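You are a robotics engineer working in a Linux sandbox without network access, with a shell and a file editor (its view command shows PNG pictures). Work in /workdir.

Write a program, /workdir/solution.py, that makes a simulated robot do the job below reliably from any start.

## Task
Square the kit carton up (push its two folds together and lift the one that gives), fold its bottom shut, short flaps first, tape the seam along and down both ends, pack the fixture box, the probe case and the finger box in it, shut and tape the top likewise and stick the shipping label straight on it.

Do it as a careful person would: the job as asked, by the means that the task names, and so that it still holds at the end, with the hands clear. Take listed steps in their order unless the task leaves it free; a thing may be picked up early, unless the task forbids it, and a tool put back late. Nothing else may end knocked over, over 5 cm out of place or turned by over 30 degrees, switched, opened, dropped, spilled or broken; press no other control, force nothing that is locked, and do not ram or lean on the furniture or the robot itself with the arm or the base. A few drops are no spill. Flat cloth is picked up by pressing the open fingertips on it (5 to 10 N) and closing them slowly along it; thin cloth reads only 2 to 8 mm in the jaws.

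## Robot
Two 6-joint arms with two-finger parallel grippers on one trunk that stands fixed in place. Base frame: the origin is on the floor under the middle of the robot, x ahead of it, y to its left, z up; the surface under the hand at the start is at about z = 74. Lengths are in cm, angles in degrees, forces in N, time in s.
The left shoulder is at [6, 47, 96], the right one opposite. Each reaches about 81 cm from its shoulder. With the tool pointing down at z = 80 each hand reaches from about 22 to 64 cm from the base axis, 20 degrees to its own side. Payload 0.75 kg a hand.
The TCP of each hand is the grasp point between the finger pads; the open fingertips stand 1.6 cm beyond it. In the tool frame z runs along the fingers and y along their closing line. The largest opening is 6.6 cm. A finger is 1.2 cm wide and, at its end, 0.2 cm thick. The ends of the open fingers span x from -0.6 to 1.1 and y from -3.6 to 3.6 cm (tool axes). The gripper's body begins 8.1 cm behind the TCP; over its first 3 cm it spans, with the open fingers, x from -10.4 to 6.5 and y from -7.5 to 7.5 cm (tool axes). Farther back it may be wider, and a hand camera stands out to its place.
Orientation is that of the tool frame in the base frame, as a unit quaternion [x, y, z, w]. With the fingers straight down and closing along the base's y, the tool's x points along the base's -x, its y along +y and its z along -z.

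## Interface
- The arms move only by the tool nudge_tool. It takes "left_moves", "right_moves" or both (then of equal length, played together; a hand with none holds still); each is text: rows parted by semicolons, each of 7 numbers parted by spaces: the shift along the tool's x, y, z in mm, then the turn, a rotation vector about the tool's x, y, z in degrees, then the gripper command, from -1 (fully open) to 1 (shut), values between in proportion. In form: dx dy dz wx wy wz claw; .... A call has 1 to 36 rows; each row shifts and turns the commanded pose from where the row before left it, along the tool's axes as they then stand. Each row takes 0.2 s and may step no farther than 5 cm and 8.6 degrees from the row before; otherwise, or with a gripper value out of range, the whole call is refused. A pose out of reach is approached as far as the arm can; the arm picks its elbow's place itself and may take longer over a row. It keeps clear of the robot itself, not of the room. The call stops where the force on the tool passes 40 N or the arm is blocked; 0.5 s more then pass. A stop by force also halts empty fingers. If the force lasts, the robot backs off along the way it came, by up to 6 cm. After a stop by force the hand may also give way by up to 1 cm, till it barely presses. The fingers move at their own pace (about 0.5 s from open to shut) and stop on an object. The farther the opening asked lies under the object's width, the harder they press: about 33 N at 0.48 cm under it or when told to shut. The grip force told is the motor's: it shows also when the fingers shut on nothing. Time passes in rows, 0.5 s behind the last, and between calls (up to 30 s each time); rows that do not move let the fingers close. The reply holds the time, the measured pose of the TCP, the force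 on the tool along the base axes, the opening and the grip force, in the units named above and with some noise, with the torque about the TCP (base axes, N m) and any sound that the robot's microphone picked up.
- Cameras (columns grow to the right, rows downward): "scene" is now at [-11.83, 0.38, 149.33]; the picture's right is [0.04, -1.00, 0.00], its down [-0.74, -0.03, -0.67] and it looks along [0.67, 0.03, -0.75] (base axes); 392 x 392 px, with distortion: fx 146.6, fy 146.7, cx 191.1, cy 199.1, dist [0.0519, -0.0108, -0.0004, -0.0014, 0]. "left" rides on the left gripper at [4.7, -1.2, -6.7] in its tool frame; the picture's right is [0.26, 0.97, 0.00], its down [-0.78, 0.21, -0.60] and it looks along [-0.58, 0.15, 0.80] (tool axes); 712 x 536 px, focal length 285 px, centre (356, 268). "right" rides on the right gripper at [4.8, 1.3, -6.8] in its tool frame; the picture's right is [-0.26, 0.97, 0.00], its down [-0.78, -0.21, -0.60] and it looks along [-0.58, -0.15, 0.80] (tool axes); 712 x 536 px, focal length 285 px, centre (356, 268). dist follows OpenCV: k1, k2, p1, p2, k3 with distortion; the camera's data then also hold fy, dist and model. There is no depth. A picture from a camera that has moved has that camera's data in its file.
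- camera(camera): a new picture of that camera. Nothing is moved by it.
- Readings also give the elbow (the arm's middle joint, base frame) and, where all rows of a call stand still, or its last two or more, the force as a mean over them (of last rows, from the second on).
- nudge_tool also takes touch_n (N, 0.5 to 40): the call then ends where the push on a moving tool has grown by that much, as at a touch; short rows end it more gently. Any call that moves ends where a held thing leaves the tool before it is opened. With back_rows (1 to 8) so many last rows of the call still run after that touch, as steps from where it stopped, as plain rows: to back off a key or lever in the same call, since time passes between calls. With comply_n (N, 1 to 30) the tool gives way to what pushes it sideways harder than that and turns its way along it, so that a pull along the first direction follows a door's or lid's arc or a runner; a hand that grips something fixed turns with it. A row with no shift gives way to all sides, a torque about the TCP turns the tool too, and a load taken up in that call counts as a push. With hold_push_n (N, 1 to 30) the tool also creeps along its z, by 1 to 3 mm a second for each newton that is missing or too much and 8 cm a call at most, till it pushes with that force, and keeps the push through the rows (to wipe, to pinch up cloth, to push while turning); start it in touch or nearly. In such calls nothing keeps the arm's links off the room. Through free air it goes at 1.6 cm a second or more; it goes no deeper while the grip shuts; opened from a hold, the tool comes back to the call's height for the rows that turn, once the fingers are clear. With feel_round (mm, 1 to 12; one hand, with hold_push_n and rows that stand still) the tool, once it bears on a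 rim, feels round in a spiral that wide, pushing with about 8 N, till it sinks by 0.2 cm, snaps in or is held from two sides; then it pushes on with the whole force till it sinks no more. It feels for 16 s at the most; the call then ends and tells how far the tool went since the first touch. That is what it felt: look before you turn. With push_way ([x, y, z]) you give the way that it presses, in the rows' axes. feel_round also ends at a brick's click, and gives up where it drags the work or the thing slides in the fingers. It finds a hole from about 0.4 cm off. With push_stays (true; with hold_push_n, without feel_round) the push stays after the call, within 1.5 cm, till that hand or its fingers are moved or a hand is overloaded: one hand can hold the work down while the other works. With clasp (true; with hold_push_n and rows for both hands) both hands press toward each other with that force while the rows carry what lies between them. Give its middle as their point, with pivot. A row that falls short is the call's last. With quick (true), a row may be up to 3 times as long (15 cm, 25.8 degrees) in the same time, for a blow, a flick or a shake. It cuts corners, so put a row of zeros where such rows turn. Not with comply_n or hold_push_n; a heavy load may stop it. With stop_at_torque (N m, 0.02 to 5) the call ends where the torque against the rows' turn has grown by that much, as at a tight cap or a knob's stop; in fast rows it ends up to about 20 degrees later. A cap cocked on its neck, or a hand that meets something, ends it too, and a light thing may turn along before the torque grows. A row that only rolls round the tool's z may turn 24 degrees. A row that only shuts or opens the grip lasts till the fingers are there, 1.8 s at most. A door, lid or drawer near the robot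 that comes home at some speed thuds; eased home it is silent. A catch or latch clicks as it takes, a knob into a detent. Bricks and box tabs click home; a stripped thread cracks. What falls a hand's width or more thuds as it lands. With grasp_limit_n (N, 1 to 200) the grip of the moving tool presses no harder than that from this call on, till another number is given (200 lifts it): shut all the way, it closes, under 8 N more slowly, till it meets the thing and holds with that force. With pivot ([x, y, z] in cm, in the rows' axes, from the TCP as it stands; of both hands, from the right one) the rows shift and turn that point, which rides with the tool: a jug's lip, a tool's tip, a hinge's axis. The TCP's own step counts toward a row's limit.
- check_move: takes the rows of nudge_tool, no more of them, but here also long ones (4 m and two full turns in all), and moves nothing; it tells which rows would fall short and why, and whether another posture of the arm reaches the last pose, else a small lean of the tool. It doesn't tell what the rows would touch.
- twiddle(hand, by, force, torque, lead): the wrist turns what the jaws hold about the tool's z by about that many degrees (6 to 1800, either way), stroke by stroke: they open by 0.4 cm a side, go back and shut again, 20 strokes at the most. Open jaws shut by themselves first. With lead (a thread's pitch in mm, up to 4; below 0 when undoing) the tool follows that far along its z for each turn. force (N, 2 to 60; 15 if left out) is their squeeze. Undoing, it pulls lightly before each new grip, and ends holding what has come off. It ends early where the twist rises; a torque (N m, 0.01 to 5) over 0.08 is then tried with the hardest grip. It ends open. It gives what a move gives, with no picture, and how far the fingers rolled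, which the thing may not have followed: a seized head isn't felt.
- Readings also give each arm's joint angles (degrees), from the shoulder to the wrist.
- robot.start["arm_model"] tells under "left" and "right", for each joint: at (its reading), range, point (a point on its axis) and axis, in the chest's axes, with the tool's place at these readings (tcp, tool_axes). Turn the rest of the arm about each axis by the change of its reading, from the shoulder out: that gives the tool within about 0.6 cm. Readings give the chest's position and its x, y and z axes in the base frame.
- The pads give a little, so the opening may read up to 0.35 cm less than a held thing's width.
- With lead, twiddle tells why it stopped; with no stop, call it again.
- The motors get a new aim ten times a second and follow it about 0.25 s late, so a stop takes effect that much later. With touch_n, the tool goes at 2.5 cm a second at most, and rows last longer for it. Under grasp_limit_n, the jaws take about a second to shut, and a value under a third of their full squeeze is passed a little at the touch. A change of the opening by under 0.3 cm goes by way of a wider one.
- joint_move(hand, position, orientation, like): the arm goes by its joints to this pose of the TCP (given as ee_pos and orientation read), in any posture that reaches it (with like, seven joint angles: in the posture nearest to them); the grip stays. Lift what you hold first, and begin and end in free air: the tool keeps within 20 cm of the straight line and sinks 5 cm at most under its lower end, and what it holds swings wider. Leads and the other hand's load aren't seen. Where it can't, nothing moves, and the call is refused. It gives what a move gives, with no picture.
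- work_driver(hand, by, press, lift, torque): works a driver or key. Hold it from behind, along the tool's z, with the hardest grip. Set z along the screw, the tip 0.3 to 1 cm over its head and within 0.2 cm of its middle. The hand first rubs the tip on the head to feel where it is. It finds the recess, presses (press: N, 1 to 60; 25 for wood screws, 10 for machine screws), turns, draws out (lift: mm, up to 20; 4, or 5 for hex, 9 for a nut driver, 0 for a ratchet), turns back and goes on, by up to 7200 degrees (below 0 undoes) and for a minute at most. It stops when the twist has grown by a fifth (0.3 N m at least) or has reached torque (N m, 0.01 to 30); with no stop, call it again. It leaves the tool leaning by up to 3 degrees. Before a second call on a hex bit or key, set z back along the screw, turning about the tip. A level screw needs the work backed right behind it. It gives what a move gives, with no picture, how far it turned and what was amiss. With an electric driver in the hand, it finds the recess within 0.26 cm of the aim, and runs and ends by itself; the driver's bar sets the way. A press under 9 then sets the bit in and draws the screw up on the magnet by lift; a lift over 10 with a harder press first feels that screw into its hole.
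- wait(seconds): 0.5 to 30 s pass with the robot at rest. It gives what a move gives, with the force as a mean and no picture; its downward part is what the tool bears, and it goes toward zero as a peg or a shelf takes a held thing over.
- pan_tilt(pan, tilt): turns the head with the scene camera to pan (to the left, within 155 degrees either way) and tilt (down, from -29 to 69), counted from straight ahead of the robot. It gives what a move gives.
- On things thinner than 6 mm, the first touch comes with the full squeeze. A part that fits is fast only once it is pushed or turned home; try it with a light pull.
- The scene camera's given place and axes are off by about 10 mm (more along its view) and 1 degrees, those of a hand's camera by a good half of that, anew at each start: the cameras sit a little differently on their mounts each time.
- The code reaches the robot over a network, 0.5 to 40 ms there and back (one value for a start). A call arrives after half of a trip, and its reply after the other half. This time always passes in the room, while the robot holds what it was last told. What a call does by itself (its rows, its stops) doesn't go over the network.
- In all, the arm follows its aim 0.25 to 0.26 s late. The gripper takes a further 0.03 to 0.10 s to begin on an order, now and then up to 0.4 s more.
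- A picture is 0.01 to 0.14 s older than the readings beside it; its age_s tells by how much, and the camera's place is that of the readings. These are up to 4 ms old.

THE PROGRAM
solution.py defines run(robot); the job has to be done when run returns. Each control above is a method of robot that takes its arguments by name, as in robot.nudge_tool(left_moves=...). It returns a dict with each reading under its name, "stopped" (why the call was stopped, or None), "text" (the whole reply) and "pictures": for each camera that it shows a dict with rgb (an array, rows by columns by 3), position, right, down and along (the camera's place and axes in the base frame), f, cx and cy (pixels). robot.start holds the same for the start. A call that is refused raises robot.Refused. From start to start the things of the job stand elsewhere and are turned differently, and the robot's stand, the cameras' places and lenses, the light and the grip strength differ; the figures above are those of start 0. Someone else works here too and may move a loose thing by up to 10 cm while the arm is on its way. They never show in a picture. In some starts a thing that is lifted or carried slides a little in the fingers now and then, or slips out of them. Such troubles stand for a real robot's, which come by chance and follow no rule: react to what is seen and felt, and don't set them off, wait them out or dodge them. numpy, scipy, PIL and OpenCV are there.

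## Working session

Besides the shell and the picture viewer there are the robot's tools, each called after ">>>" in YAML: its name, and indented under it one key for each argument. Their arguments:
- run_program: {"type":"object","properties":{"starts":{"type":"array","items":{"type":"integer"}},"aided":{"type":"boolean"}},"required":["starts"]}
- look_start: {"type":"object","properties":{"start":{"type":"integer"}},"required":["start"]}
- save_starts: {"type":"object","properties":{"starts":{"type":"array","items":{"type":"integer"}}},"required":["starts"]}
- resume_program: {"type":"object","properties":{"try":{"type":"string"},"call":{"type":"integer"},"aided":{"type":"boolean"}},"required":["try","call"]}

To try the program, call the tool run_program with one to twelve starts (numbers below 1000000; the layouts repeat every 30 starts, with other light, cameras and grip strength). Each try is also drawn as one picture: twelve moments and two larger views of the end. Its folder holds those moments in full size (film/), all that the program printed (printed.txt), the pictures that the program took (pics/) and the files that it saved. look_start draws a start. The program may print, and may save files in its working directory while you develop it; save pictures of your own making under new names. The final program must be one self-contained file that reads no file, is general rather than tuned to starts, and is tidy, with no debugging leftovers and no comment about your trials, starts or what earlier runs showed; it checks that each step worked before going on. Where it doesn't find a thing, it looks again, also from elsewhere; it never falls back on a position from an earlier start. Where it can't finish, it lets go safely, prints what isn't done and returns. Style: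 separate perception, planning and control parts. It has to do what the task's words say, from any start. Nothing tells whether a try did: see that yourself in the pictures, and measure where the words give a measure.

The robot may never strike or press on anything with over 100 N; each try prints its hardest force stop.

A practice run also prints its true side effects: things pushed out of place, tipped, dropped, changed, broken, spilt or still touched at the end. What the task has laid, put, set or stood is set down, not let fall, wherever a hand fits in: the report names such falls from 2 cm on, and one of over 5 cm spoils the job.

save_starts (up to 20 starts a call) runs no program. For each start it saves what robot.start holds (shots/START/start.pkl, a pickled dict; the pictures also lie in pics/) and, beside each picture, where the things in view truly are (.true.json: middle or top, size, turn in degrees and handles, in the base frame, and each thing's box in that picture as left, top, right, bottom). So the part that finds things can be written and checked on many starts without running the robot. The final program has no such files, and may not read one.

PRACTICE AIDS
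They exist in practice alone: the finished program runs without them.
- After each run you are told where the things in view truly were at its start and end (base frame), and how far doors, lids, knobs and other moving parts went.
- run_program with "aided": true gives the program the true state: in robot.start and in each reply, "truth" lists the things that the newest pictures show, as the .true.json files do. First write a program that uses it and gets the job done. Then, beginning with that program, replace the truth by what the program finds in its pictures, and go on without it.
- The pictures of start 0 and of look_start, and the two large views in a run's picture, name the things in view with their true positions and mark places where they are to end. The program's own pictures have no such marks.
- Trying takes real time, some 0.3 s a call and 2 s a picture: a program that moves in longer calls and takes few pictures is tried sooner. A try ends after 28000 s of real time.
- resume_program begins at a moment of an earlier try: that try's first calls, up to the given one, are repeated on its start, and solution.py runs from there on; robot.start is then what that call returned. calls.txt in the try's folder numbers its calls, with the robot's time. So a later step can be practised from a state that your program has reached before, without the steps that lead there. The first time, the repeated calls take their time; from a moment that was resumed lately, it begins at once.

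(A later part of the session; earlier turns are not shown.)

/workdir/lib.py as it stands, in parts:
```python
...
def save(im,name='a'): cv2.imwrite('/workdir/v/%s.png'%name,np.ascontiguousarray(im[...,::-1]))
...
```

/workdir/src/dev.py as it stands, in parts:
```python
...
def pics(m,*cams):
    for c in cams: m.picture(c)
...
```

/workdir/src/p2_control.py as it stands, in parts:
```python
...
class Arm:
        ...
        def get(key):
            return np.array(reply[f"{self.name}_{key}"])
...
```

```bash
cd /workdir && cat src/dev.py src/vis0.py lib.py src/e30.py; cat res.sh py.sh
```

```text
import pickle,base64,sys
np.set_printoptions(precision=2, suppress=True, linewidth=200)
LOG=open('log.txt','w')
def log(*a): print(*a,file=LOG,flush=True)
class Spy:
    """wraps the robot: counts calls, keeps truth"""
    def __init__(s,robot,n=0): s.robot=robot;s.start=robot.start;s.n=n;s.truth=robot.start.get('truth',[]);s.Refused=robot.Refused;s.pics=[];s.servo=[];s.m=None;s.verbose=True
    def __getattr__(s,name):
        def f(**a):
            r=getattr(s.robot,name)(**a);s.n+=1;s.truth=r.get('truth',s.truth)
            if name=='camera':
                s.pics.append(dict(n=s.n,cam=a['camera'],pic=r['pictures'][a['camera']],truth=s.truth,pose={h:x.pose for h,x in s.m.arms.items()},reading={h:x.reading for h,x in s.m.arms.items()},motors={h:x.motors for h,x in s.m.arms.items()}))
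            if name=='nudge_tool' and not r['stopped']: s.servo+=[(h,x.sent,r[h+'_ee_pos'],r[h+'_orientation'],r[h+'_joint angles'],r[h+'_force'],r[h+'_torque'],x.push,x.load.copy()) for h,x in s.m.arms.items() if h+'_moves' in a]
            for l in r['text'].split('\n'):
                k=l.split(':')[0]
                if l and not (k.startswith(('left_','right_','chest','head','truth','taken','stops so')) or k=='t' or 'joints allow' in k): log('   #%d !'%s.n,l[:200])
            return r
        return f
    def T(s,name):
        for t in s.truth:
            if t['name']==name: return t
    def angles(s):
        o=[]
        for t in sorted(s.truth,key=lambda t:t['name']):
            if 'now' in t and (abs(t['now'])>.5) and t['name'][11:] not in ('back wall','right wall'): o.append('%s=%.1f'%(''.join(w[0] for w in t['name'].split()[2:] if w!='flap'),t['now']))
        for n in ('kit carton','red tape gun'):
            c=s.T(n)
            if c and (n!='red tape gun' or s.verbose=='gun'): o.append('%s%s y%.0f t%.0f'%(n[4],c['centre'],c['yaw'],c['tilt']))
        return ' '.join(o)
def show(m,tag='',hands=HANDS):
    o='#%d %s'%(m.robot.n,tag)
    for h in hands:
        a=m.arms[h];P=a.pose
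        o+=' %s p%s e%s %.0fd F%s w%.1f'%(h[0],P[:3,3].round(1),(P[:3,3]-a.goal[:3,3]).round(1),distance(P,a.goal)[1],a.force.round().astype(int),a.width)
    log(' '.join(o.split()),'|',m.robot.angles())
def pics(m,*cams):
    for c in cams: m.picture(c)
def checkpoint(m,name,**extra):
    pickle.dump(dict(n=m.robot.n,arms={h:a.__dict__ for h,a in m.arms.items()},extra=extra),open('ck_%s.pkl'%name,'wb'));log('CHECKPOINT',name,m.robot.n)
def begin(robot):
    spy=Spy(robot);ARM_START=dict(robot.start,arm_model=ARM_MODEL)
    if STATE:
        st=pickle.loads(base64.b64decode(STATE));spy.n=st['n'];m=Motion.__new__(Motion);m.robot=spy;m.arms={};m.reply=robot.start
        for h in HANDS: m.arms[h]=Arm(h,ARM_START);m.arms[h].__dict__.update(st['arms'][h]);m.arms[h].read(robot.start)
        m.left,m.right=m.arms['left'],m.arms['right'];m.extra=st['extra']
    else:
        m=Motion(spy)
        for h,a in m.arms.items(): a.offset=np.array(DQ0[h]);a.mount=twist(CAM0[h]);m.jump(a,a.angles)
    spy.m=m
    return m
def finish(m): pickle.dump(m.robot.servo,open('servo.pkl','wb'));pickle.dump(m.robot.pics,open('pics.pkl','wb'))
DQ0=dict(right=[-1.67,0.03,-0.07,3.68,1.2,0.72],left=[0,0.89,-1.31,-0.74,2.22,-0.14])
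CAM0=dict(right=[0.08,0.02,-0.12,0.2,0.53,0.62],left=[-0.39,0.36,-1.55,-0.11,0.26,0.12])
def look(m,arm,target,heading,dip,dist,ray=(0,-.35,1),roll=0):
    TC=frame([4.75,-1.25*arm.side,-6.75],Rotation.from_matrix(np.array([[.26*arm.side,.97,0],[-.78,.21*arm.side,-.6],[-.58,.15*arm.side,.8]]).T).as_matrix())
    R=pointing(heading,dip,roll);d=R@TC[:3,:3]@unit(ray)
    return frame(np.asarray(target)-d*dist-R@TC[:3,3],R)
def qs(m): log('     q',m.left.angles.round(),m.right.angles.round())
ARM_MODEL={'left': {'at': [35.4, 6.08, 0.0, 98.85, 0.0, 76.32, 35.24], 'range': [[-175.0, 175.0], [-104.0, 70.0], [0.0, 0.0], [2.0, 178.0], [-175.0, 175.0], [-105.0, 126.0], [-175.0, 175.0]], 'point': [[6.0, 47.0, -4.8], [6.0, 47.0, 0.0], [6.0, 47.0, 0.0], [13.42, 41.73, 29.2], [29.17, 30.53, 24.05], [37.05, 24.94, 21.47], [36.86, 25.07, 11.0]], 'axis': [[0.0, 0.0, -1.0], [0.5793, 0.8151, 0.0], [0.0, 0.0, 0.0], [0.5793, 0.8151, 0.0], [-0.7876, 0.5597, 0.2577], [0.5793, 0.8151, -0.0001], [0.0178, -0.0126, 0.9998]], 'slides': [False, False, False, False, False, False, False], 'tcp': [36.7, 25.19, 1.5], 'tool_axes': [[-0.9999, 0.0019, 0.0171], [0.0021, 0.9999, 0.0125], [-0.017, 0.0126, -0.9998]]}, 'right': {'at': [53.34, 23.82, 0.0, 73.41, 0.01, 84.13, 53.1], 'range': [[-175.0, 175.0], [-104.0, 70.0], [0.0, 0.0], [2.0, 178.0], [-175.0, 175.0], [-105.0, 126.0], [-175.0, 175.0]], 'point': [[6.0, -47.0, -4.81], [6.0, -47.0, 0.0], [6.0, -47.0, 0.0], [16.49, -32.91, 25.04], [28.33, -16.99, 22.52], [34.25, -9.03, 21.26], [34.1, -9.23, 10.79]], 'axis': [[0.0, 0.0, 1.0], [-0.8022, 0.597, 0.0], [0.0, 0.0, 0.0], [-0.8022, 0.597, 0.0], [0.5923, 0.7959, -0.1259], [-0.8022, 0.597, 0.0002], [-0.0144, -0.019, -0.9997]], 'slides': [False, False, False, False, False, False, False], 'tcp': [33.97, -9.41, 1.29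], 'tool_axes': [[-0.9999, -0.0034, 0.0137], [-0.0036, 0.9998, -0.019], [-0.0136, -0.019, -0.9997]]}}

def hand_points(width=6.6):
    P=[]
    for s in (-1,1):
        for z,x0,x1,t in ((1.6,-.6,.6,.2),(-1,-1.5,1.4,.9),(-3.5,-2.4,2.1,1.6),(-6,-3.3,2.8,2.3),(-8,-3,3,2.3)):
            P+=[[x,s*(width/2+y),z] for x in (x0,x1) for y in (0,t)]
    box=lambda xs,ys,zs:[[x,y,z] for x in xs for y in ys for z in zs]
    P+=box((-3,3),(-7.5,-3.7,0,3.7,7.5),(-11,-8))+box((-10.4,-6),(-2.2,2.2),(-13.5,-9))+box((4,6.5),(-1.5,1.5),(-9.5,-7))+box((-3,3),(-3,3),(-14,-17,-20,-23))
    return np.array(P,float)
def arm_points(a,q,width=6.6):
    T,p,_=a.chain(q);L=np.array([p[i]+(p[j]-p[i])*s for i,j in ((1,2),(2,4)) for s in np.linspace(0,1,11)])
    Hp=hand_points(width)
    if a.load[0]>3: Hp=np.r_[Hp,apply(inv(GUN_GRIP),[[x,y,z] for x,y in ((15,-6),(15,-3),(11,-6),(7,-5.5),(3,-4.6),(8.7,1),(3.3,6.2),(-2,1)) for z in (-2.9,2.9)]+[[x,y,z] for x in (-15.3,-12,-9,-6) for y in (-2.7,-.6) for z in (-1.5,1.5)])]
    return np.r_[apply(T,Hp),L],np.r_[np.zeros(len(Hp)),np.full(len(L),3.5)]
def audit(m,trace):
    """trace: list of (qL,wL,qR,wR) per row"""
    o=[];tr=trace
    for k,a in enumerate((m.left,m.right)):
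        Q=np.array([t[2*k] for t in tr])
        if abs(Q-Q[0]).max()<1e-6: continue
        mg=[a.margin(q) for q in Q];i=int(np.argmin(mg));st=abs(np.diff(Q,axis=0)).max()
        if mg[i]<12 or st>16: o.append('%s margin %.0f at %s step %.0f'%(a.name,mg[i],Q[i].round(),st))
        z=min((arm_points(a,t[2*k],t[2*k+1])[0][20*2:20*2+52,2]).min() for t in tr)
        if z<75: o.append('%s body z %.1f'%(a.name,z))
    dm=99
    for t in tr:
        (P,r),(Q,s)=arm_points(m.left,t[0],t[1]),arm_points(m.right,t[2],t[3]);dm=min(dm,(np.linalg.norm(P[:,None]-Q,axis=2)-r[:,None]-s).min())
    if dm<4: o.append('arms %.1f apart'%dm)
    if o: log('   AUDIT #%d'%(m.robot.n+1),'; '.join(o))
_row=Arm.row
def _rowspy(a,goal,push):
    if not hasattr(a,'tr') or not a.tr: a.tr=[a.goal_angles]
    r=_row(a,goal,push);a.tr.append(a.goal_angles);return r
Arm.row=_rowspy
_call=Motion.call
def _callspy(m,control,**k):
    if control=='nudge_tool':
        T=[getattr(a,'tr',None) or [a.goal_angles] for a in (m.left,m.right)];w=[(1-a.claw)*3.3 for a in (m.left,m.right)]
        audit(m,[(T[0][min(i,len(T[0])-1)],w[0],T[1][min(i,len(T[1])-1)],w[1]) for i in range(max(map(len,T)))])
        m.left.tr=m.right.tr=None
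    return _call(m,control,**k)
Motion.call=_callspy
def true_place(m,dry=None):
    """frame on the table under the carton's middle, y along the seam"""
    if type(m.robot.robot).__name__=="Fake": return dry if dry is not None else TAPING_PLACE
    T=lambda n:m.robot.T('kit carton'+n)
    m.picture('scene')
    f,b,l,r=T(''),T(' back wall'),T(' left wall'),T(' right wall')
    c=(np.array(f['centre'])+b['centre'])/2 if f and b else (np.array(l['centre'])+r['centre'])/2
    ax=[np.array(t['axis']) for t in m.robot.truth if t['name'].startswith(('kit carton front','kit carton back')) and 'flap' in t['name']][0]
    ax=ax*np.sign(ax[1])
    return frame([c[0],c[1],74],rot(Z,heading_of(ax)-90))

def true_gun(m):
    m.picture('scene');t=m.robot.T('red tape gun') or dict(centre=[51.6,-42.4,76.9],yaw=26,tilt=0);return frame(t['centre'],rot(Z,t['yaw']))
def true_grip(m):
    if type(m.robot.robot).__name__=="Fake": return GUN_GRIP
    m.picture('scene');t=m.robot.T('red tape gun');G=m.right.pose@inv(GUN_GRIP)
    d=t['tilt']-np.degrees(np.arccos(G[2,2]));G=G@about(GUN_GRIP[:3,3],Y,d)
    e=apply(inv(G),t['centre']);log('   in hand: pivot %.1f'%d,'shift',e,'yaw',t['yaw'])
    return inv(G@frame(e))@m.right.pose
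def true_foot(m,name):
    m.picture('scene');t=m.robot.T(name)
    if not t: t=dict(zip(('centre','yaw'),{'probe case':([48.6,27.9],-80),'finger box':([35.8,-29.9],-81),'fixture box':([37.5,27.2],-162)}[name]))
    return frame([*t['centre'][:2],74],rot(Z,t['yaw']))
def boxes(m): log('    ',[(n[:3],t['centre'],t['yaw'],t['tilt']) for n in ('probe case','finger box','fixture box') for t in [m.robot.T(n)] if t])
def park(m,arm): m.travel(100,**{arm.name:frame([32,arm.side*27,100],pointing(-arm.side*40,80))})
def lab(m,tag=''):
    t=m.robot.T('shipping label');log('   ',tag,'label',t and (t['centre'],t['size'],t['yaw'],t['tilt'],t['foot_top_z']))
from scipy.optimize import least_squares
def cam_frame(p): return frame(p['position'],Rot.from_matrix(np.c_[p['right'],p['down'],p['along']]).as_matrix())
def rays(p,uv):
    uv=np.asarray(uv,float).reshape(-1,2)
    if 'dist' in p:
        K=np.array([[p['f'],0,p['cx']],[0,p.get('fy',p['f']),p['cy']],[0,0,1]])
        xy=cv2.undistortPoints(uv[:,None],K,np.asarray(p['dist'],float))[:,0]
    else: xy=(uv-[p['cx'],p['cy']])/p['f']
    d=np.c_[xy,np.ones(len(xy))]; return d/np.linalg.norm(d,axis=1)[:,None]
def project(p,C,P):
    d=apply(inv(C),np.atleast_2d(P)); xy=d[:,:2]/np.maximum(d[:,2:],1e-3)
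    if 'dist' in p:
        k1,k2,p1,p2,k3=p['dist'];r2=np.minimum((xy**2).sum(1,keepdims=True),4);x,y=xy[:,:1],xy[:,1:]
        xy=xy*(1+k1*r2+k2*r2**2+k3*r2**3)+np.c_[2*p1*x*y+p2*(r2+2*x*x),p1*(r2+2*y*y)+2*p2*x*y]
    return xy*[p['f'],p.get('fy',p['f'])]+[p['cx'],p['cy']]
def twist(v): return frame(v[:3],Rot.from_rotvec(np.radians(v[3:6])).as_matrix())
EDGES=[(a,b,3-a-b,sa,sb) for a,b in ((0,1),(1,2),(2,0)) for sa in(-1,1) for sb in(-1,1)]
EA=np.array([np.eye(3)[a]*sa for a,b,c,sa,sb in EDGES]);EB=np.array([np.eye(3)[b]*sb for a,b,c,sa,sb in EDGES]);EC=np.cross(EA,EB)
def outline_gap(Ts,halves,C,D):
    """signed angle from rays D (camera frame) to each box's outline: array boxes x rays"""
    B=inv(C)@Ts; R=B[:,:3,:3]; eye=-np.einsum('nji,nj->ni',R,B[:,:3,3])
    fa=eye@EA.T>halves@abs(EA).T; fb=eye@EB.T>halves@abs(EB).T
    n=np.cross((EA+EB)*halves[:,None]-eye[:,None],EC)
    n*=np.sign((n*(EA+EB)).sum(-1))[...,None]/np.linalg.norm(n,axis=-1,keepdims=True)
    g=np.einsum('nij,nej->nei',R,n)@D.T
    return np.where((fa!=fb)[...,None],g,-1).max(1)
def draw_boxes(im,p,C,Ts,halves,col=(0,255,0),k=1):
    for T,h in zip(Ts,halves):
        for a,b,c in zip(EA,EB,EC):
            P=apply(T,((a+b)+np.linspace(-1,1,12)[:,None]*c)*h); ok=apply(inv(C),P)[:,2]>1
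            if ok.sum()>1: cv2.polylines(im,[np.clip((project(p,C,P[ok])+.5)*k*16-8,-1e6,1e6).astype(np.int32)],False,col,1,cv2.LINE_AA,4)
LEN,WID,TH=24.,17.,.35
def carton(T,skew,flaps=None,hl=5.05,hs=4.7,fl=8.5,slot=.3):
    """T: frame at middle of the front wall; x to the left end, y toward the back wall (when square), z to the top."""
    flaps=flaps or {}
    u=np.array([np.cos(np.radians(skew)),np.sin(np.radians(skew)),0])*[-1,1,1]
    Ts=[];H=[]
    for name,mid,along,half,h in (('f',np.zeros(3),X,LEN/2,hl),('b',u*WID,-X,LEN/2,hl),('l',X*LEN/2+u*WID/2,u,WID/2,hs),('r',-X*LEN/2+u*WID/2,-u,WID/2,hs)):
        W=T@frame(mid,np.c_[along,np.cross(Z,along),Z])
        Ts.append(W);H.append([half,TH/2,h])
        for end,s in (('b',-1),('t',1)):
            Ts.append(W@frame(Z*s*h,rot(X,-s*flaps.get(name+end,0)))@frame(Z*s*fl/2));H.append([half-slot,TH/2,fl/2])
    return np.array(Ts),np.array(H)
import glob,pickle
for f in sorted(glob.glob('/workdir/src/p[0-9]*.py')): exec(compile(open(f).read(),f,'exec'),globals())
np.set_printoptions(precision=2,suppress=True,linewidth=200)
DQ0=dict(right=[-1.67,0.03,-0.07,3.68,1.2,0.72],left=[0,0.89,-1.31,-0.74,2.22,-0.14])
CAM0=dict(right=[0.08,0.02,-0.12,0.2,0.53,0.62],left=[-0.39,0.36,-1.55,-0.11,0.26,0.12])
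def start(n=0): return pickle.load(open('/workdir/shots/%d/start.pkl'%n,'rb'))
def last(): 
    import os;return max(glob.glob('/workdir/runs/*/'),key=os.path.getmtime).rstrip('/')
def views(run):
    st=start(0);A={h:Arm(h,st) for h in HANDS};o=[]
    for h,a in A.items(): a.offset=np.array(DQ0[h]);a.mount=twist(CAM0[h])
    for p in pickle.load(open(run+'/pics.pkl','rb')):
        a=A.get(p['cam'])
        if a: a.motors=p['motors'][p['cam']]
        v=View(p['pic'],a);v.info=p;o.append(v)
    return o
def grid(im,hx,hy,k):
    im=im[::-1].copy()
    for x in range(-int(hx),int(hx)+1):
        c=int(round((x+hx)*k));im[::4,c]=(0,255,255) if x%5==0 else (0,110,110)
        if x%5==0: cv2.putText(im,str(x),(c+2,12),0,.45,(255,255,0),1)
    for y in range(-int(hy),int(hy)+1):
        r=int(round((hy-y)*k));im[r,::4]=(0,255,255) if y%5==0 else (0,110,110)
        if y%5==0: cv2.putText(im,str(y),(2,r-2),0,.45,(255,255,0),1)
    return im
def save(im,name='a'): cv2.imwrite('/workdir/v/%s.png'%name,np.ascontiguousarray(im[...,::-1]))
def gamma(im,g=.7): return (255*(im/255.)**g).astype(np.uint8)
import json
def truth(n):
    D={}
    for f in glob.glob('/workdir/shots/%d/pics/*.true.json'%n):
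        d=json.load(open(f));D.update({t['name']:t for t in (d if isinstance(d,list) else d['things'])})
    return D
def ref(v):
    im=v.unrolled(frame([46,0,74]),16,44,1).reshape(-1,3).astype(float)+1
    ch=np.log(im[:,0]/im[:,2]);b=im.mean(1);ok=(ch<.16)&(ch>-.4)&(b>60)
    return np.median(im[ok],0)
SURVEY={"left":[[52, 52, 40, 34, 90, 110], [64, 0, 116, -46, 30, 48], [74, 34, 58, -28, 106, -38], [44, 32, 76, -20, 82, -94], [38, 52, 46, 42, 70, -84], [14, -30, 154, 62, 46, -138], [-10, 2, 110, 52, 76, -116]],
"right":[[20, -24, 144, 72, 24, -42], [-6, 32, 90, 46, 88, -118], [-18, -14, 152, 54, 66, -154], [64, 26, 90, -22, 88, -34], [60, -12, 124, -48, 26, 30], [60, 48, 48, -40, 84, 62], [42, 42, 46, 30, 108, 74]]}
HOME=np.array([35.,-18,117,0,71,0])
def run(robot):
    for h in HANDS: DQ0[h]=np.zeros(6);CAM0[h]=np.zeros(6)
    m=begin(robot);L,R=m.left,m.right;m.robot.verbose=0
    pickle.dump(robot.start,open('start.pkl','wb'))
    m.move(L.swing_to(HOME),R.swing_to(HOME));pics(m,'scene');T={t['name']:t for t in m.robot.truth}
    for a in (R,L):
        for q in SURVEY[a.name]:
            m.go(a,a.swing_to(np.array(q,float)),rest=2);pics(m,a.name)
        m.go(a,a.swing_to(HOME))
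    pics(m,'scene');T.update({t['name']:t for t in m.robot.truth})
    for b in BOXES:
        a=m.arms[b.hand];t=T[b.name];F=frame([*t['centre'][:2],74],rot(Z,t['yaw']))
        m.travel(98,**{a.name:a.raised(look(m,a,F[:3,3],heading_of(F[:3,3]-a.shoulder),70,26),90)});pics(m,a.name)
        m.travel(92,**{a.name:shifted(box_grasp(a,b,F),10*Z)});pics(m,a.name)
    t=T['shipping label'];F=frame(t['centre'],rot(Z,t['yaw']+90))
    m.travel(98,left=look(m,L,F[:3,3],heading_of(F[:3,3]-L.shoulder),60,24));pics(m,'left')
    m.travel(98,left=F@tip_at([-11,0,6],pointing(0,30,-90)));pics(m,'left')
    t=T.get('red tape gun',dict(centre=[52,-38,76.9],yaw=10));F=frame(t['centre'],rot(Z,t['yaw']))
    m.travel(98,right=look(m,R,F[:3,3],heading_of(F[:3,3]-R.shoulder),70,30));pics(m,'right')
    m.travel(98,right=shifted(F@GUN_GRIP,11*Z));pics(m,'right')
    finish(m)
#!/bin/bash
# see log only
cd /workdir; R=$(./last.sh); echo $R; cat $R/log.txt | cut -c1-${1:-200} | uniq; tail -n 5 $R/printed.txt
#!/bin/bash
cd /workdir; PYTHONPATH=$PYTHONPATH:/workdir exec python3 "$@"
```

```bash
cd /workdir && for e in 11 18 20 26 27 28 29; do echo "### e$e"; cat src/e$e.py; done; cat dry.py; cat /tmp/cal.py | head -80
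```

```text
### e11
def run(robot):
    m=begin(robot);L,R=m.left,m.right
    t=m.robot.T('kit carton')
    square_up(m,frame([*t['centre'][:2],74],rot(Z,t['yaw']+90)));show(m,'square')
    lock_square(m);show(m,'lock');qs(m)
    P=true_place(m);checkpoint(m,'f')
    quarter_turn(m,P,8.85,13.6,MIDDLE);show(m,'turned');qs(m)
    log(true_place(m)[:3]);pics(m,'left','right');checkpoint(m,'g')
    finish(m)
### e18
def run(robot):
    m=begin(robot);L,R=m.left,m.right
    m.move(shifted(L.goal,[0,5,0]),shifted(R.goal,[0,-5,0]))
    fold_short_flaps(m,true_place(m,MIDDLE),FLAP+LONG_HINGE+SHORT_HINGE,-2.5);show(m,'short')
    fold_long_flaps(m,true_place(m),FLAP+2*LONG_HINGE);show(m,'long');checkpoint(m,'o')
    m.robot.verbose='gun'
    P=true_place(m,frame([42,-8,74],rot(Z,20)));H=FLAP+2*LONG_HINGE+CARD;log(P[:2,3],heading_of(P[:3,0]))
    G=true_gun(m);tip=tipping_path(R,G);m.set_opening(R,4)
    m.travel(102,right=[shifted(tip[0],6*Z),tip[0]])
    m.go(R,tip[0],step=1);m.settle(R);m.grip(R,0)
    R.load=np.r_[GUN_WEIGHT,apply(inv(GUN_GRIP),GUN_MASS_CENTRE)];R.contact=apply(inv(GUN_GRIP),ROLLER)
    m.go(R,tip[1:],step=1.5,turn=4);show(m,'tipped',['right'])
    m.go(R,R.raised(R.goal,100),step=2,turn=3);show(m,'raised',['right'])
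    q=min(R.postures(gun_hand(P,GUN_GRIP,-19,H+2,85)),key=lambda q:q[3])
    path=R.swing_to(q)
    for p in path[::4]:
        g=p@inv(GUN_GRIP);log('   ',apply(g,[[15,-5,0],[-15,-2,0],[3,6,0]]).round().tolist(),g[2,2].round(2))
    m.go(R,path,step=2,turn=5);m.settle(R);show(m,'up',['right']);qs(m)
    grip=true_grip(m);pics(m,'left')
    checkpoint(m,'t',grip=grip,P=P,G=G)
    first,rest=tape_path(P,grip,H)
    m.go(R,first[0],step=1.5);m.settle(R);show(m,'ready',['right'])
    for i,w in enumerate(first[1:]): m.go(R,w,step=.5,turn=3);show(m,'f%d'%i,['right'])
    pics(m,'left','scene')
    checkpoint(m,'u',grip=grip,P=P,G=G)
    finish(m)
### e20
def run(robot):
    m=begin(robot);L,R=m.left,m.right;m.robot.verbose='gun'
    P,grip,G=[m.extra[k] for k in ('P','grip','G')];H=FLAP+2*LONG_HINGE+CARD
    lay_tape(m,P,grip,H);show(m,'taped');return_gun(m,G,grip);pics(m,'scene');show(m,'back');m.robot.verbose=0
    checkpoint(m,'x',G=G)
    m.travel(104,right=look(m,R,apply(P,[0,-12,17]),80,60,24),left=look(m,L,apply(P,[0,12,17]),-60,60,24));pics(m,"left","right")
    P=true_place(m,P)
    quarter_turn(m,P,13.6,8.85,MIDDLE);show(m,'turn2');pics(m,'scene')
    Q=frame([38,0,74])
    quarter_turn(m,MIDDLE,8.85,5.45,Q);show(m,'turn3');pics(m,'scene')
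    checkpoint(m,'y',G=G)
    finish(m)
### e26
def run(robot):
    m=begin(robot);L,R=m.left,m.right;m.robot.verbose=0
    P=true_place(m,PACKING_PLACE)
    for b in BOXES:
        for k in range(2):
            ok=pack_box(m,b,true_foot(m,b.name),P);park(m,m.arms[b.hand]);P=true_place(m,PACKING_PLACE);boxes(m)
            if ok or type(robot).__name__=='Fake': break
    checkpoint(m,'p')
    fold_short_flaps(m,P,5.2+SHORT_HINGE,2.5);show(m,'short');boxes(m);checkpoint(m,'q')
    fold_long_flaps(m,true_place(m),5.2+LONG_HINGE,15);show(m,'long');checkpoint(m,'r')
    m.robot.verbose='gun'
    P=true_place(m,frame([42,-8,74],rot(Z,20)));H=5.2+LONG_HINGE+CARD;log(P[:2,3],heading_of(P[:3,0]))
    G=true_gun(m);take_gun(m,G,P,H);grip=true_grip(m);pics(m,'left');checkpoint(m,'t',grip=grip,P=P,G=G)
    lay_tape(m,P,grip,H);show(m,'taped');return_gun(m,G,grip);pics(m,'scene');show(m,'back');m.robot.verbose=0
    checkpoint(m,'x',G=G)
    m.set_opening(L,6.6)
    m.travel(100,right=look(m,R,apply(P,[0,-12,9]),80,60,24),left=look(m,L,apply(P,[0,12,9]),-60,60,24));pics(m,"left","right")
    finish(m)
### e27
def run(robot):
    m=begin(robot);L,R=m.left,m.right;m.robot.verbose=0
    P=true_place(m,PACKING_PLACE)
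    fold_short_flaps(m,P,5.2+SHORT_HINGE,2.5);show(m,'short');boxes(m);checkpoint(m,'q')
    fold_long_flaps(m,true_place(m),5.2+LONG_HINGE,15);show(m,'long');checkpoint(m,'r')
    m.robot.verbose='gun'
    P=true_place(m,frame([40.3,-11,74],rot(Z,17)));H=5.2+LONG_HINGE+CARD;log(P[:2,3],heading_of(P[:3,0]))
    G=true_gun(m);take_gun(m,G,P,H);grip=true_grip(m);pics(m,'left');checkpoint(m,'t',grip=grip,P=P,G=G)
    lay_tape(m,P,grip,H);show(m,'taped');return_gun(m,G,grip);pics(m,'scene');show(m,'back');m.robot.verbose=0
    m.set_opening(L,6.6)
    m.travel(100,right=look(m,R,apply(P,[0,-12,9]),80,60,24),left=look(m,L,apply(P,[0,12,9]),-60,60,24));pics(m,"left","right")
    checkpoint(m,'x',G=G)
    for h,d,r in ((-15,50,16),(-50,40,16),(20,30,16),(-15,15,14)):
        m.travel(100,left=look(m,L,[59,32,81],h,d,r));pics(m,'left')
    finish(m)
### e28
def run(robot):
    m=begin(robot);L,R=m.left,m.right;m.robot.verbose=0
    P=true_place(m,frame([40.8,-11,74],rot(Z,17)))
    F=frame([60.7,31.7,81.5],rot(Z,-107+90))   # x away from robot
    g=lambda x,z=0:F@tip_at([-5.7+x,0,z],pointing(0,22,-90))
    log(g(0)[:3,:3])
    m.set_opening(L,2.5)
    m.travel(96,left=[g(-4,1),g(1.4)],right=look(m,R,[54,28,82],70,25,28));qs(m)
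    pics(m,'left');m.go(L,g(1.4),step=1);m.settle(L);pics(m,'left','right');lab(m);m.grip(L,0);show(m,'grip',['left']);pics(m,'left','right');lab(m)
    for x,z in ((0,.3),(-2,1),(-5,2),(-9,3),(-11,8)):
        m.go(L,g(x,z),step=.7);show(m,'pull',['left']);pics(m,'right');lab(m)
    pics(m,'left');checkpoint(m,'l',P=P)
    h=lambda y,z,d=22:P@tip_at([-4.2,y,10.62+z],pointing(-90,d,-90))
    m.travel(96,left=[h(4.3,8),h(4.3,1)],right=look(m,R,apply(P,[-4,0,13]),40,25,20));qs(m);pics(m,'left','right');lab(m)
    checkpoint(m,'m',P=P)
    finish(m)
### e29
def run(robot):
    m=begin(robot);L,R=m.left,m.right;m.robot.verbose=0
    P=m.extra['P']
    def lb(tag):
        pics(m,'right');t=m.robot.T('shipping label');log('#%d'%m.robot.n,tag,t and (apply(inv(P),t['centre'])-[0,0,10.62],t['yaw'],t['tilt'],t['foot_top_z']),apply(inv(P)@L.pose,FINGERTIP)-[0,0,10.62],L.force.round())
    h=lambda y,z,d=22:P@tip_at([-4.2,y,10.62+z],pointing(-90,d,-90))
    m.go(R,look(m,R,apply(P,[-4,0,11]),50,35,17,(0,.05,1)));m.go(L,h(2.5,6),step=1);m.settle(L);lb('above')
    for y,z in ((2.6,5),(3.3,3.8),(3.9,2),(4.2,.5)):
        m.go(L,h(y,z),step=.5);lb('lay')
    checkpoint(m,'n',P=P)
    m.grip(L,1.0);lb('open')
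    for y,z in ((5.2,.9),(6.5,.9),(8,1),(10,3)):
        m.go(L,h(y,z),step=.4);lb('back')
    m.set_opening(L,0)
    w=lambda y,x=0,z=0,f=0:(P@tip_at([-4.2+x,y,10.62+z],pointing(-90,65),HEEL),-f*Z)
    m.go(L,[h(10,8),w(-4,0,6)[0]]);m.go(L,w(-4,0,0,6),step=.6);lb('press');m.go(L,w(5,0,0,6),step=.6);lb('wiped');m.go(L,w(10,0,8));lb('end')
    finish(m)
# dry run of solution.py with an ideal robot (start given), prints log
import sys,os,pickle,json,glob,numpy as np
n=int(sys.argv[1]) if len(sys.argv)>1 else 0
os.makedirs('/tmp/dry',exist_ok=True);os.chdir('/tmp/dry')
g={};exec(compile(open('/workdir/solution.py').read(),'solution.py','exec'),g)
st=pickle.load(open('/workdir/shots/%d/start.pkl'%n,'rb'));D={}
for f in glob.glob('/workdir/shots/%d/pics/*.true.json'%n):
    d=json.load(open(f));D.update({t['name']:t for t in (d if isinstance(d,list) else d['things'])})
st['truth']=list(D.values())
M=[]
class Fake:
    Refused=RuntimeError;start=st
    def __getattr__(s,name):
        def f(**k):
            r=dict(st,text='',stopped=None)
            m=sys._getframe(1).f_locals['s'].m
            if m and name!='joint_move':
                for h,a in m.arms.items():
                    q=a.goal_angles-a.offset;T=a.forward(q)
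                    r[h+'_ee_pos']=T[:3,3];r[h+'_orientation']=g['Rotation'].from_matrix(T[:3,:3]).as_quat();r[h+'_joint angles']=np.insert(q,2,0);r[h+'_gripper_width']=(1-a.claw)*3.3
            return r
        return f
g['run'](Fake());print(''.join(l.split('|')[0].rstrip()[:170]+'\n' for l in open('log.txt') if l.startswith(('   AUDIT','     q')) or len(sys.argv)>2))
exec(open('src/base0.py').read());exec(open('src/vis0.py').read())
import sys
L=pickle.load(open(sys.argv[1]+'/log.pkl','rb'))
T={t['name']:t for t in L['start']['truth']}
def masks(rgb):
    f=cv2.GaussianBlur(rgb.astype(np.float32),(0,0),.7)+4
    r,g,b=f[...,0],f[...,1],f[...,2]; v=f.max(2)
    a=np.log(r/g);c=np.log(g/b)
    return dict(card=(a+c>.28)&(a<.42)&(a>.08)&(c>.12)&(v>45),blue=(a+c<-.55)&(v>50),orange=(a>.45)&(c>.35)&(v>70)),v
def contour(p,m,v,C,Ts,H):
    n,lab,st,_=cv2.connectedComponentsWithStats(cv2.morphologyEx(m.astype(np.uint8),cv2.MORPH_OPEN,np.ones((3,3))))
    keep=np.zeros(m.shape,np.uint8)
    for i in range(1,n):
        if st[i,4]<150: continue
        yy,xx=np.nonzero(lab==i);k=slice(None,None,max(1,len(yy)//200))
        if (outline_gap(Ts,H,C,rays(p,np.c_[xx[k],yy[k]])).min(0)<.04).mean()>.7: keep[lab==i]=1
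    cs,_=cv2.findContours(cv2.morphologyEx(keep,cv2.MORPH_CLOSE,np.ones((11,11))),cv2.RETR_EXTERNAL,cv2.CHAIN_APPROX_NONE)
    if not cs: return np.zeros((0,2))
    P=np.vstack(cs)[:,0]; dark=cv2.dilate(cv2.morphologyEx((v<55).astype(np.uint8),cv2.MORPH_OPEN,np.ones((7,7))),np.ones((13,13)))
    ok=(dark[P[:,1],P[:,0]]==0)&(P.min(1)>3)&(P[:,0]<m.shape[1]-4)&(P[:,1]<m.shape[0]-4)
    return P[ok][::3]
c=T['kit carton']; Tc=frame([*c['centre'][:2],74.175],rot(Z,c['yaw']+90)@np.c_[Y,Z,X])
def models(g):
    M={'card':carton(Tc,2.,hl=g[0],hs=g[1],fl=g[2],slot=g[3])}
    Ts,H=M['card']; Ts[3:9,2,3]+=g[4]; Ts[6:9,2,3]-=0*g[4]
    for k,n in (('blue','fixture box'),('orange','probe case')):
        t=T[n];M[k]=(frame(t['centre'],rot(Z,t['yaw']))[None],np.array([t['size']])/2)
    return M
g=np.array([5.05,4.7,8.5,.3,.35])
M=models(g);obs=[];ims=[]
for e in L['log']:
    if e['cam']=='scene': continue
    p=e['pic'];C0=cam_frame(p);ms,v=masks(p['rgb'])
    P={k:contour(p,ms[k],v,C0,*M[k]) for k in M};D={k:rays(p,P[k]) for k in P if len(P[k])>5}
    res=lambda x,M=M,C0=C0,D=D:np.concatenate([outline_gap(*M[k],C0@twist(x),D[k]).min(0)*285+.5 for k in D]+[x/3])
    x=np.zeros(6)
    for fs in (8,3,1): x=least_squares(res,x,loss='cauchy',f_scale=fs).x
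    obs.append([e,res,x,C0,P])
for it in range(3):
    r=least_squares(lambda g:(lambda M:np.concatenate([o[1](o[2],M) for o in obs]))(models(g)),g,loss='cauchy',f_scale=.7);g=r.x;M=models(g)
    for o in obs: o[2]=least_squares(lambda x:o[1](x,M),o[2],loss='cauchy',f_scale=.7).x
print('geom',g)
out=[]
for e,res,x,C0,P in obs:
    h=e['cam'];Tt=frame(e['r'][h+'_ee_pos'],Rot.from_quat(e['r'][h+'_orientation']).as_matrix())
    Tr=C0@twist(x)@inv(C0)@Tt
    out.append(dict(h=h,q=np.array(e['r'][h+'_joint angles'])[Kin.IDX],T=Tt,C0=C0,C=C0@twist(x),res=np.median(abs(res(x,M))),F=e['r'][h+'_force']))
    if len(out)%4==0: print(h[0],out[-1]['q'].round(),'dp',Tr[:3,3]-Tt[:3,3],'drot(tool)',Rot.from_matrix(Tt[:3,:3].T@Tr[:3,:3]).as_rotvec(degrees=True),'res %.2f'%out[-1]['res'])
    im=e['pic']['rgb'][:,:,::-1].copy()
    for k in M:
        draw_boxes(im,e['pic'],C0@twist(x),*M[k])
        for q in P[k].astype(int): im[q[1],q[0]]=(0,0,255)
    ims.append(im[::-1,::-1])
pickle.dump(dict(obs=out,model=L['start']['arm_model']),open(sys.argv[1]+'/cal.pkl','wb'))
cv2.imwrite('v/a.png',np.vstack([np.hstack([ims[1],ims[7]]),np.hstack([ims[25],ims[33]])]))
```

```bash
cd /workdir && cat sheet.py tile.py; cat > /tmp/s1.py <<'E'
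from lib import *
import sys
n=sys.argv[1]
P=pickle.load(open('runs/057_start%s/pics.pkl'%n,'rb'))
ims=[]
for i,p in enumerate(P):
    if p['cam']=='scene': continue
    im=np.array(p['pic']['rgb'])[::-1,::-1]
    im=cv2.resize(im,None,fx=.45,fy=.45,interpolation=cv2.INTER_AREA).copy();cv2.putText(im,str(i),(4,16),0,.6,(255,255,0),2);ims.append(im)
while len(ims)%5: ims.append(0*ims[0])
save(np.vstack([np.hstack(ims[i:i+5]) for i in range(0,len(ims),5)]))
for t in P[0]['truth']: print(t['name'],t['centre'],t.get('size'),t.get('yaw'))
E
./py.sh /tmp/s1.py 14
```

```text
# sheet.py cols scale [cam] [i0 i1] : hand pictures of the last run, upright-ish
from lib import *
import sys
cols,sc=int(sys.argv[1]),float(sys.argv[2]);cam=sys.argv[3] if len(sys.argv)>3 else 'lr'
V=[v for v in views(last()) if v.info['cam'][0] in cam]
if len(sys.argv)>4: V=eval('V[%s]'%sys.argv[4])
ims=[]
for v in V:
    im=gamma(v.rgb);im=np.rot90(im,2) if v.pose[2,1]>0 else im
    im=cv2.resize(np.ascontiguousarray(im),(int(712*sc),int(536*sc)),interpolation=cv2.INTER_AREA);cv2.putText(im,'%d %s'%(v.info['n'],v.info['cam']),(3,14),0,.5,(255,255,0),1);ims.append(im)
ims+=[0*ims[0]]*(-len(ims)%cols)
save(np.vstack([np.hstack(ims[i:i+cols]) for i in range(0,len(ims),cols)]))
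import sys,cv2,numpy as np
# usage: tile.py out cols scale files...   (hand pictures are turned upright)
out,cols,sc=sys.argv[1],int(sys.argv[2]),float(sys.argv[3])
ims=[]
for f in sys.argv[4:]:
    im=cv2.imread(f)
    if im is None: print('missing',f); continue
    if ('left' in f or 'right' in f) and im.shape[:2]==(536,712): im=im[::-1,::-1]
    elif 'scene' in f and im.shape[0]==392: im=cv2.resize(im[60:330,16:376],(712,536),interpolation=cv2.INTER_CUBIC)
    im=cv2.resize(im,None,fx=sc,fy=sc,interpolation=cv2.INTER_CUBIC if sc>1 else cv2.INTER_AREA)
    cv2.putText(im,f.split('/')[-1][:-4],(4,16),0,0.5,(0,255,255),1)
    ims.append(im)
h=max(i.shape[0] for i in ims);w=max(i.shape[1] for i in ims)
ims=[cv2.copyMakeBorder(i,0,h-i.shape[0],0,w-i.shape[1],0) for i in ims]
while len(ims)%cols: ims.append(np.zeros_like(ims[0]))
cv2.imwrite(out,np.vstack([np.hstack(ims[i:i+cols]) for i in range(0,len(ims),cols)]))
kit carton [38.0, 3.5, 74.2] [24.0, 10.1, 0.4] -90.0
fixture box [34.8, 24.9, 76.2] [9.5, 5.5, 4.5] -106.0Traceback (most recent call last):
  File "/tmp/s1.py", line 12, in <module>
    for t in P[0]['truth']: print(t['name'],t['centre'],t.get('size'),t.get('yaw'))
                                            ~^^^^^^^^^^
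KeyError: 'centre'
```

View /workdir/v/a.png

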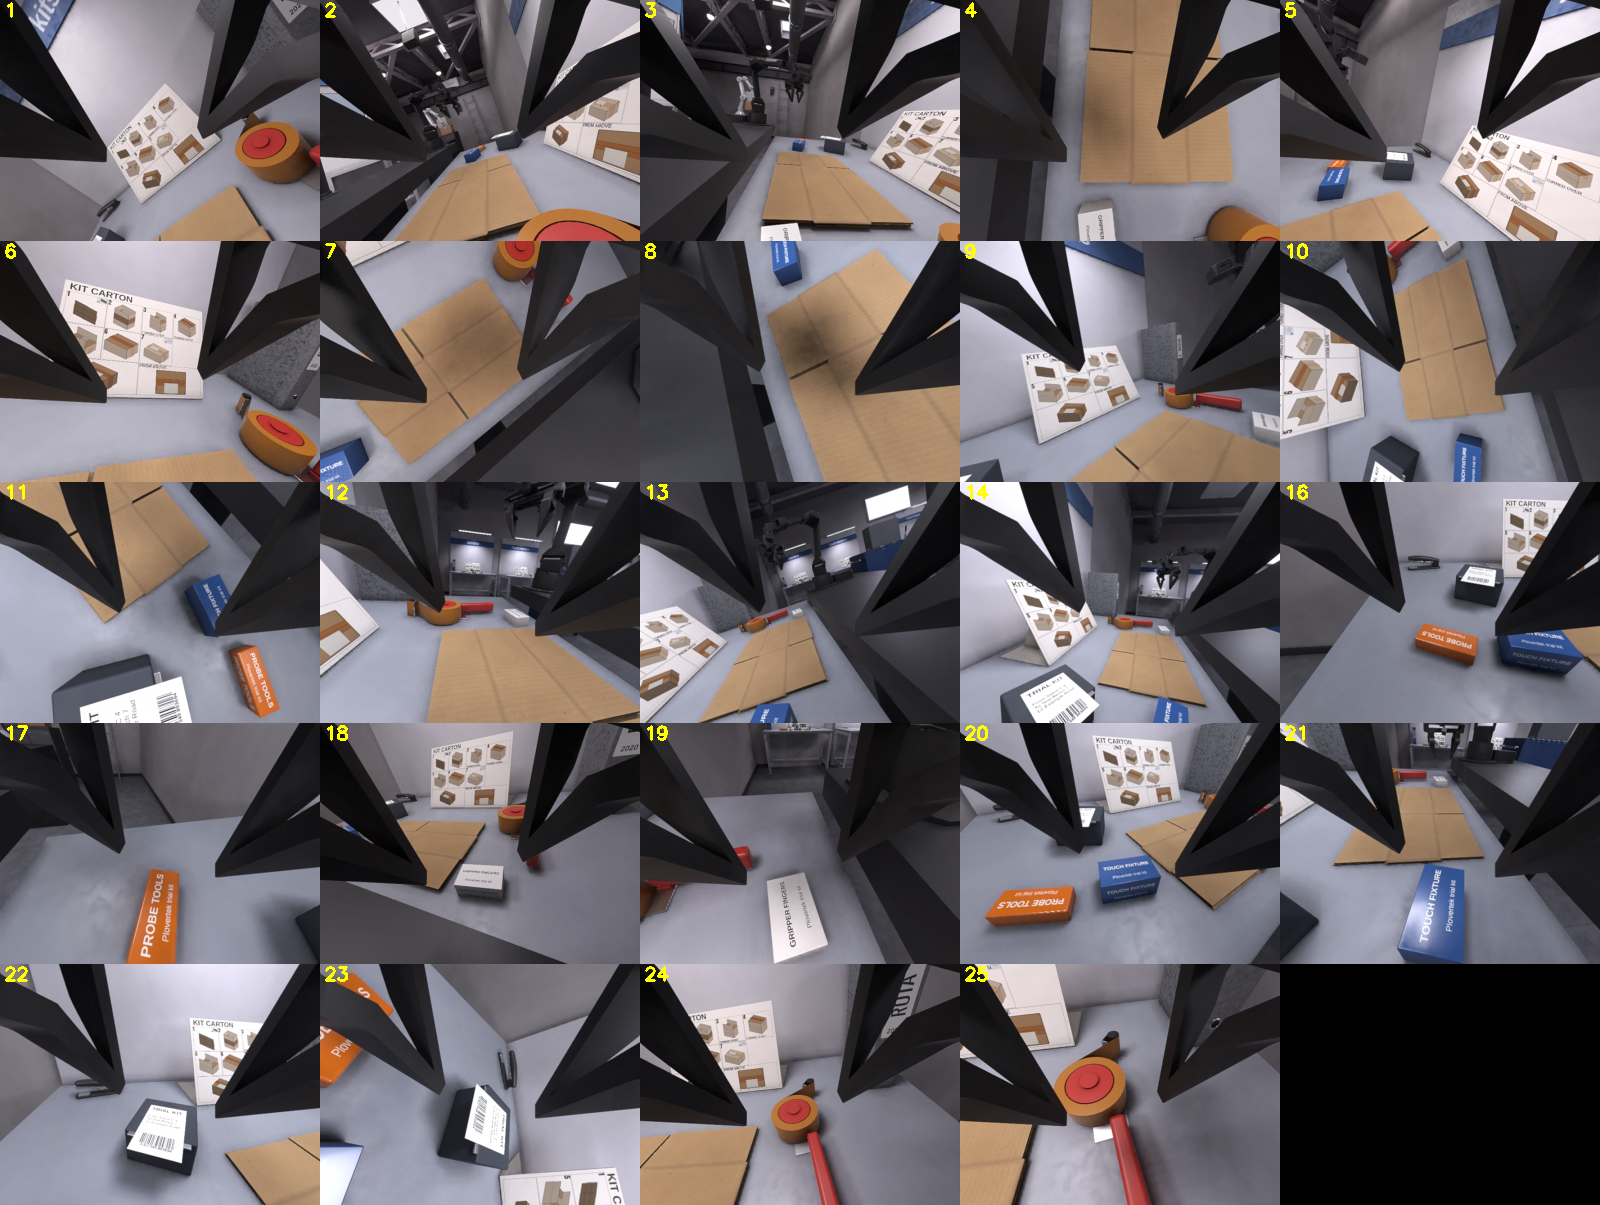

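```bash
cd /workdir && cat > /tmp/s2.py <<'E'
from lib import *
for n in (0,1,14,22,24,26):
    P=pickle.load(open('runs/057_start%s/pics.pkl'%n,'rb'));D={}
    for i,p in enumerate(P):
        for t in p['truth']:
            if 'centre' in t and 'wall' not in t['name'] and 'flap' not in t['name']:
                k=(tuple(t['centre']),t.get('yaw'))
                if not D.setdefault(t['name'],[]) or D[t['name']][-1][1]!=k: D[t['name']].append((i,k))
    print(n,{k:v for k,v in D.items() if len(v)>1}, list(D))
print(P[3]['truth'][0], P[3]['pic'].keys())
E
./py.sh /tmp/s2.py; cat /tmp/design2.py | head -70
```

```text
0 {} ['kit carton', 'fixture box', 'probe case', 'finger box', 'shipping label', 'red tape gun', 'label feeder', 'leaflet', 'stapler arm']
1 {} ['kit carton', 'fixture box', 'probe case', 'finger box', 'shipping label', 'label feeder', 'red tape gun', 'leaflet', 'stapler arm', 'stapler', 'box file']
14 {} ['kit carton', 'fixture box', 'probe case', 'finger box', 'shipping label', 'red tape gun', 'label feeder', 'box file', 'leaflet', 'stapler arm', 'stapler']
22 {} ['kit carton', 'fixture box', 'probe case', 'finger box', 'shipping label', 'red tape gun', 'label feeder', 'leaflet', 'stapler arm', 'stapler']
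24 {} ['kit carton', 'fixture box', 'probe case', 'finger box', 'shipping label', 'red tape gun', 'label feeder', 'leaflet']
26 {} ['kit carton', 'fixture box', 'probe case', 'finger box', 'shipping label', 'red tape gun', 'label feeder', 'leaflet', 'stapler arm', 'box file']
{'name': 'kit carton', 'centre': [43.0, 8.5, 74.2], 'size': [24.0, 10.1, 0.4], 'yaw': -90.0, 'tilt': 0, 'foot_top_z': [74.0, 74.3]} dict_keys(['position', 'right', 'down', 'along', 'f', 'cx', 'cy', 'age_s', 'rgb'])
from lib import *
import sys
st=start(0);rng=np.random.default_rng(1)
A={h:Arm(h,st) for h in HANDS}
FM={};TC={};V0={}
for h in HANDS:
    d=np.mean([start(n)['pictures'][h]['rgb'].max(2)<55 for n in range(0,30,2)],0)>.6
    d[:150]=0
    FM[h]=cv2.dilate(cv2.morphologyEx(d.astype(np.uint8),cv2.MORPH_OPEN,np.ones((9,9))),np.ones((25,25)))>0
    V0[h]=View(st['pictures'][h]);TC[h]=inv(A[h].reading)@V0[h].given
s=np.linspace(-1,1,15);E=[];Tn=[]
for sg in (-1,1):
    E+=[[sg*13.5,20.5*t,0.8] for t in s];Tn+=[Y]*15;E+=[[13.5*t,sg*20.5,.8] for t in s[::2]];Tn+=[X]*8
E=np.array(E);Tn=np.array(Tn)
CART=[frame([44,-5,74]),frame([39,-9,74],rot(Z,-15)),frame([50,0,74],rot(Z,-5))]
def exec_dev():
    src=open('src/dev.py').read();a=src.index('def hand_points');b=src.index('def arm_points');exec(src[a:b],globals())
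exec_dev();HP=hand_points()
def info(h,q,C):
    a=A[h];v=V0[h];C0=a.forward(q)@TC[h];v.pose=C0;P=apply(C,E);u=v.project(P);t=v.project(P+.1*Tn@C[:3,:3].T)-u
    ok=(u>8).all(1)&(u[:,0]<704)&(u[:,1]<528);ok[ok]&=~FM[h][u[ok,1].astype(int),u[ok,0].astype(int)]
    if ok.sum()<14: return None
    n=(t[ok]/np.linalg.norm(t[ok],axis=1)[:,None])@[[0,1],[-1,0]];J=[]
    for e in np.eye(6)*.01: v.pose=C0@twist(e);J.append(((v.project(P[ok])-u[ok])*n).sum(1)/.01)
    J=np.array(J).T;I=J.T@J/1.2**2
    I=np.linalg.inv(np.linalg.inv(I+1e-6*np.eye(6))+np.diag([.07]*3+[.1]*3)**2)
    G=np.zeros((6,27));o=12*(h=='right');d=lambda T:np.r_[(inv(C0)@T)[:3,3],turn_of((inv(C0)@T)[:3,:3])]/.01
    for j,e in enumerate(np.eye(6)*.01): G[:,o+j]=d(a.forward(q+e)@TC[h]);G[j,o+6+j]=1
    for j,e in enumerate(np.eye(6)[[0,1,5]]*.01): G[:,24+j]=d(C@twist(-e)@inv(C)@C0)
    return G.T@I@G
T=[]
for r in ('050','053','054','055','031','041'):
    for rec in pickle.load(open('runs/%s_start0/servo.pkl'%r,'rb')):
        h=rec[0];q=np.array(rec[4])[JOINTS];a=A[h];pt=apply(inv(GUN_GRIP),ROLLER) if rec[8][0]>3 else FINGERTIP
        if np.linalg.norm(rec[7])<1 and rec[2][2]>85: continue
        G=np.zeros((3,27));G[:,12*(h=='right'):][:,:6]=np.array([(apply(a.forward(q+e),pt)-apply(a.forward(q),pt))/.01 for e in np.eye(6)*.01]).T;T.append(G)
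T=np.array(T);W=np.einsum('nij,nik->jk',T,T)/len(T)
P0=np.diag(1/np.array(([3]*6+[.4,.4,1,.5,.5,.5])*2+[9,9,9])**2)
def cands(h,flip):
    a=A[h];o=[]
    while len(o)<1200:
        R=pointing(rng.uniform(-130,60)*a.side,rng.uniform(35,125),rng.uniform(-45,45));p=[rng.uniform(22,56),a.side*rng.uniform(-22,38),rng.uniform(88,112)]
        P=frame(p,R);q=(a.postures(P)[0]/2).round()*2;P=a.forward(q)
        if a.margin(q)<18 or distance(a.forward(q),P)[0]>.1 or abs(q[3])>75: continue
        H=apply(P,HP)
        if H[:,2].min()<88 or H[:,0].max()>58 or H[:,0].min()<14: continue
        I=[info(h,q,C) for C in CART]
        if all(i is not None for i in I): o.append((h,q,np.array(I)))
    return o
def cost(I): return np.sqrt(np.mean([np.trace(W@np.linalg.inv(i+P0)) for i in I]))

import itertools
Cn={h:cands(h,0) for h in HANDS};k=7
S=[Cn[h][i] for h in HANDS for i in range(k)]
for it in range(3):
    for i in range(2*k):
        B=sum(s[2] for j,s in enumerate(S) if j!=i);S[i]=min(Cn[S[i][0]],key=lambda c:cost(B+c[2]))
print(cost(sum(s[2] for s in S)))
for h in HANDS:
    a=A[h];home=a.postures(frame([30,a.side*30,102],pointing(-a.side*35,80)))[0];print(home.round())
    Q=[home]+[s[1] for s in S if s[0]==h];n=len(Q);D=np.zeros((n,n));Zm=D.copy()
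    for i in range(n):
        for j in range(n):
            Ps=[a.forward(Q[i]+(Q[j]-Q[i])*t) for t in np.linspace(0,1,15)];H=np.vstack([apply(P,HP) for P in Ps])
            Zm[i,j]=H[:,2].min();D[i,j]=sum(max(np.divide(distance(P,R),(3,6))) for P,R in zip(Ps,Ps[1:]))+500*(H[:,2].min()<86)+500*(H[:,0].max()>60)
    best=min(itertools.permutations(range(1,n)),key=lambda p:sum(D[i,j] for i,j in zip((0,)+p,p+(0,))))
    print(h,[Q[i].astype(int).tolist() for i in best],[(round(D[i,j]),round(Zm[i,j])) for i,j in zip((0,)+best,best+(0,))])
```

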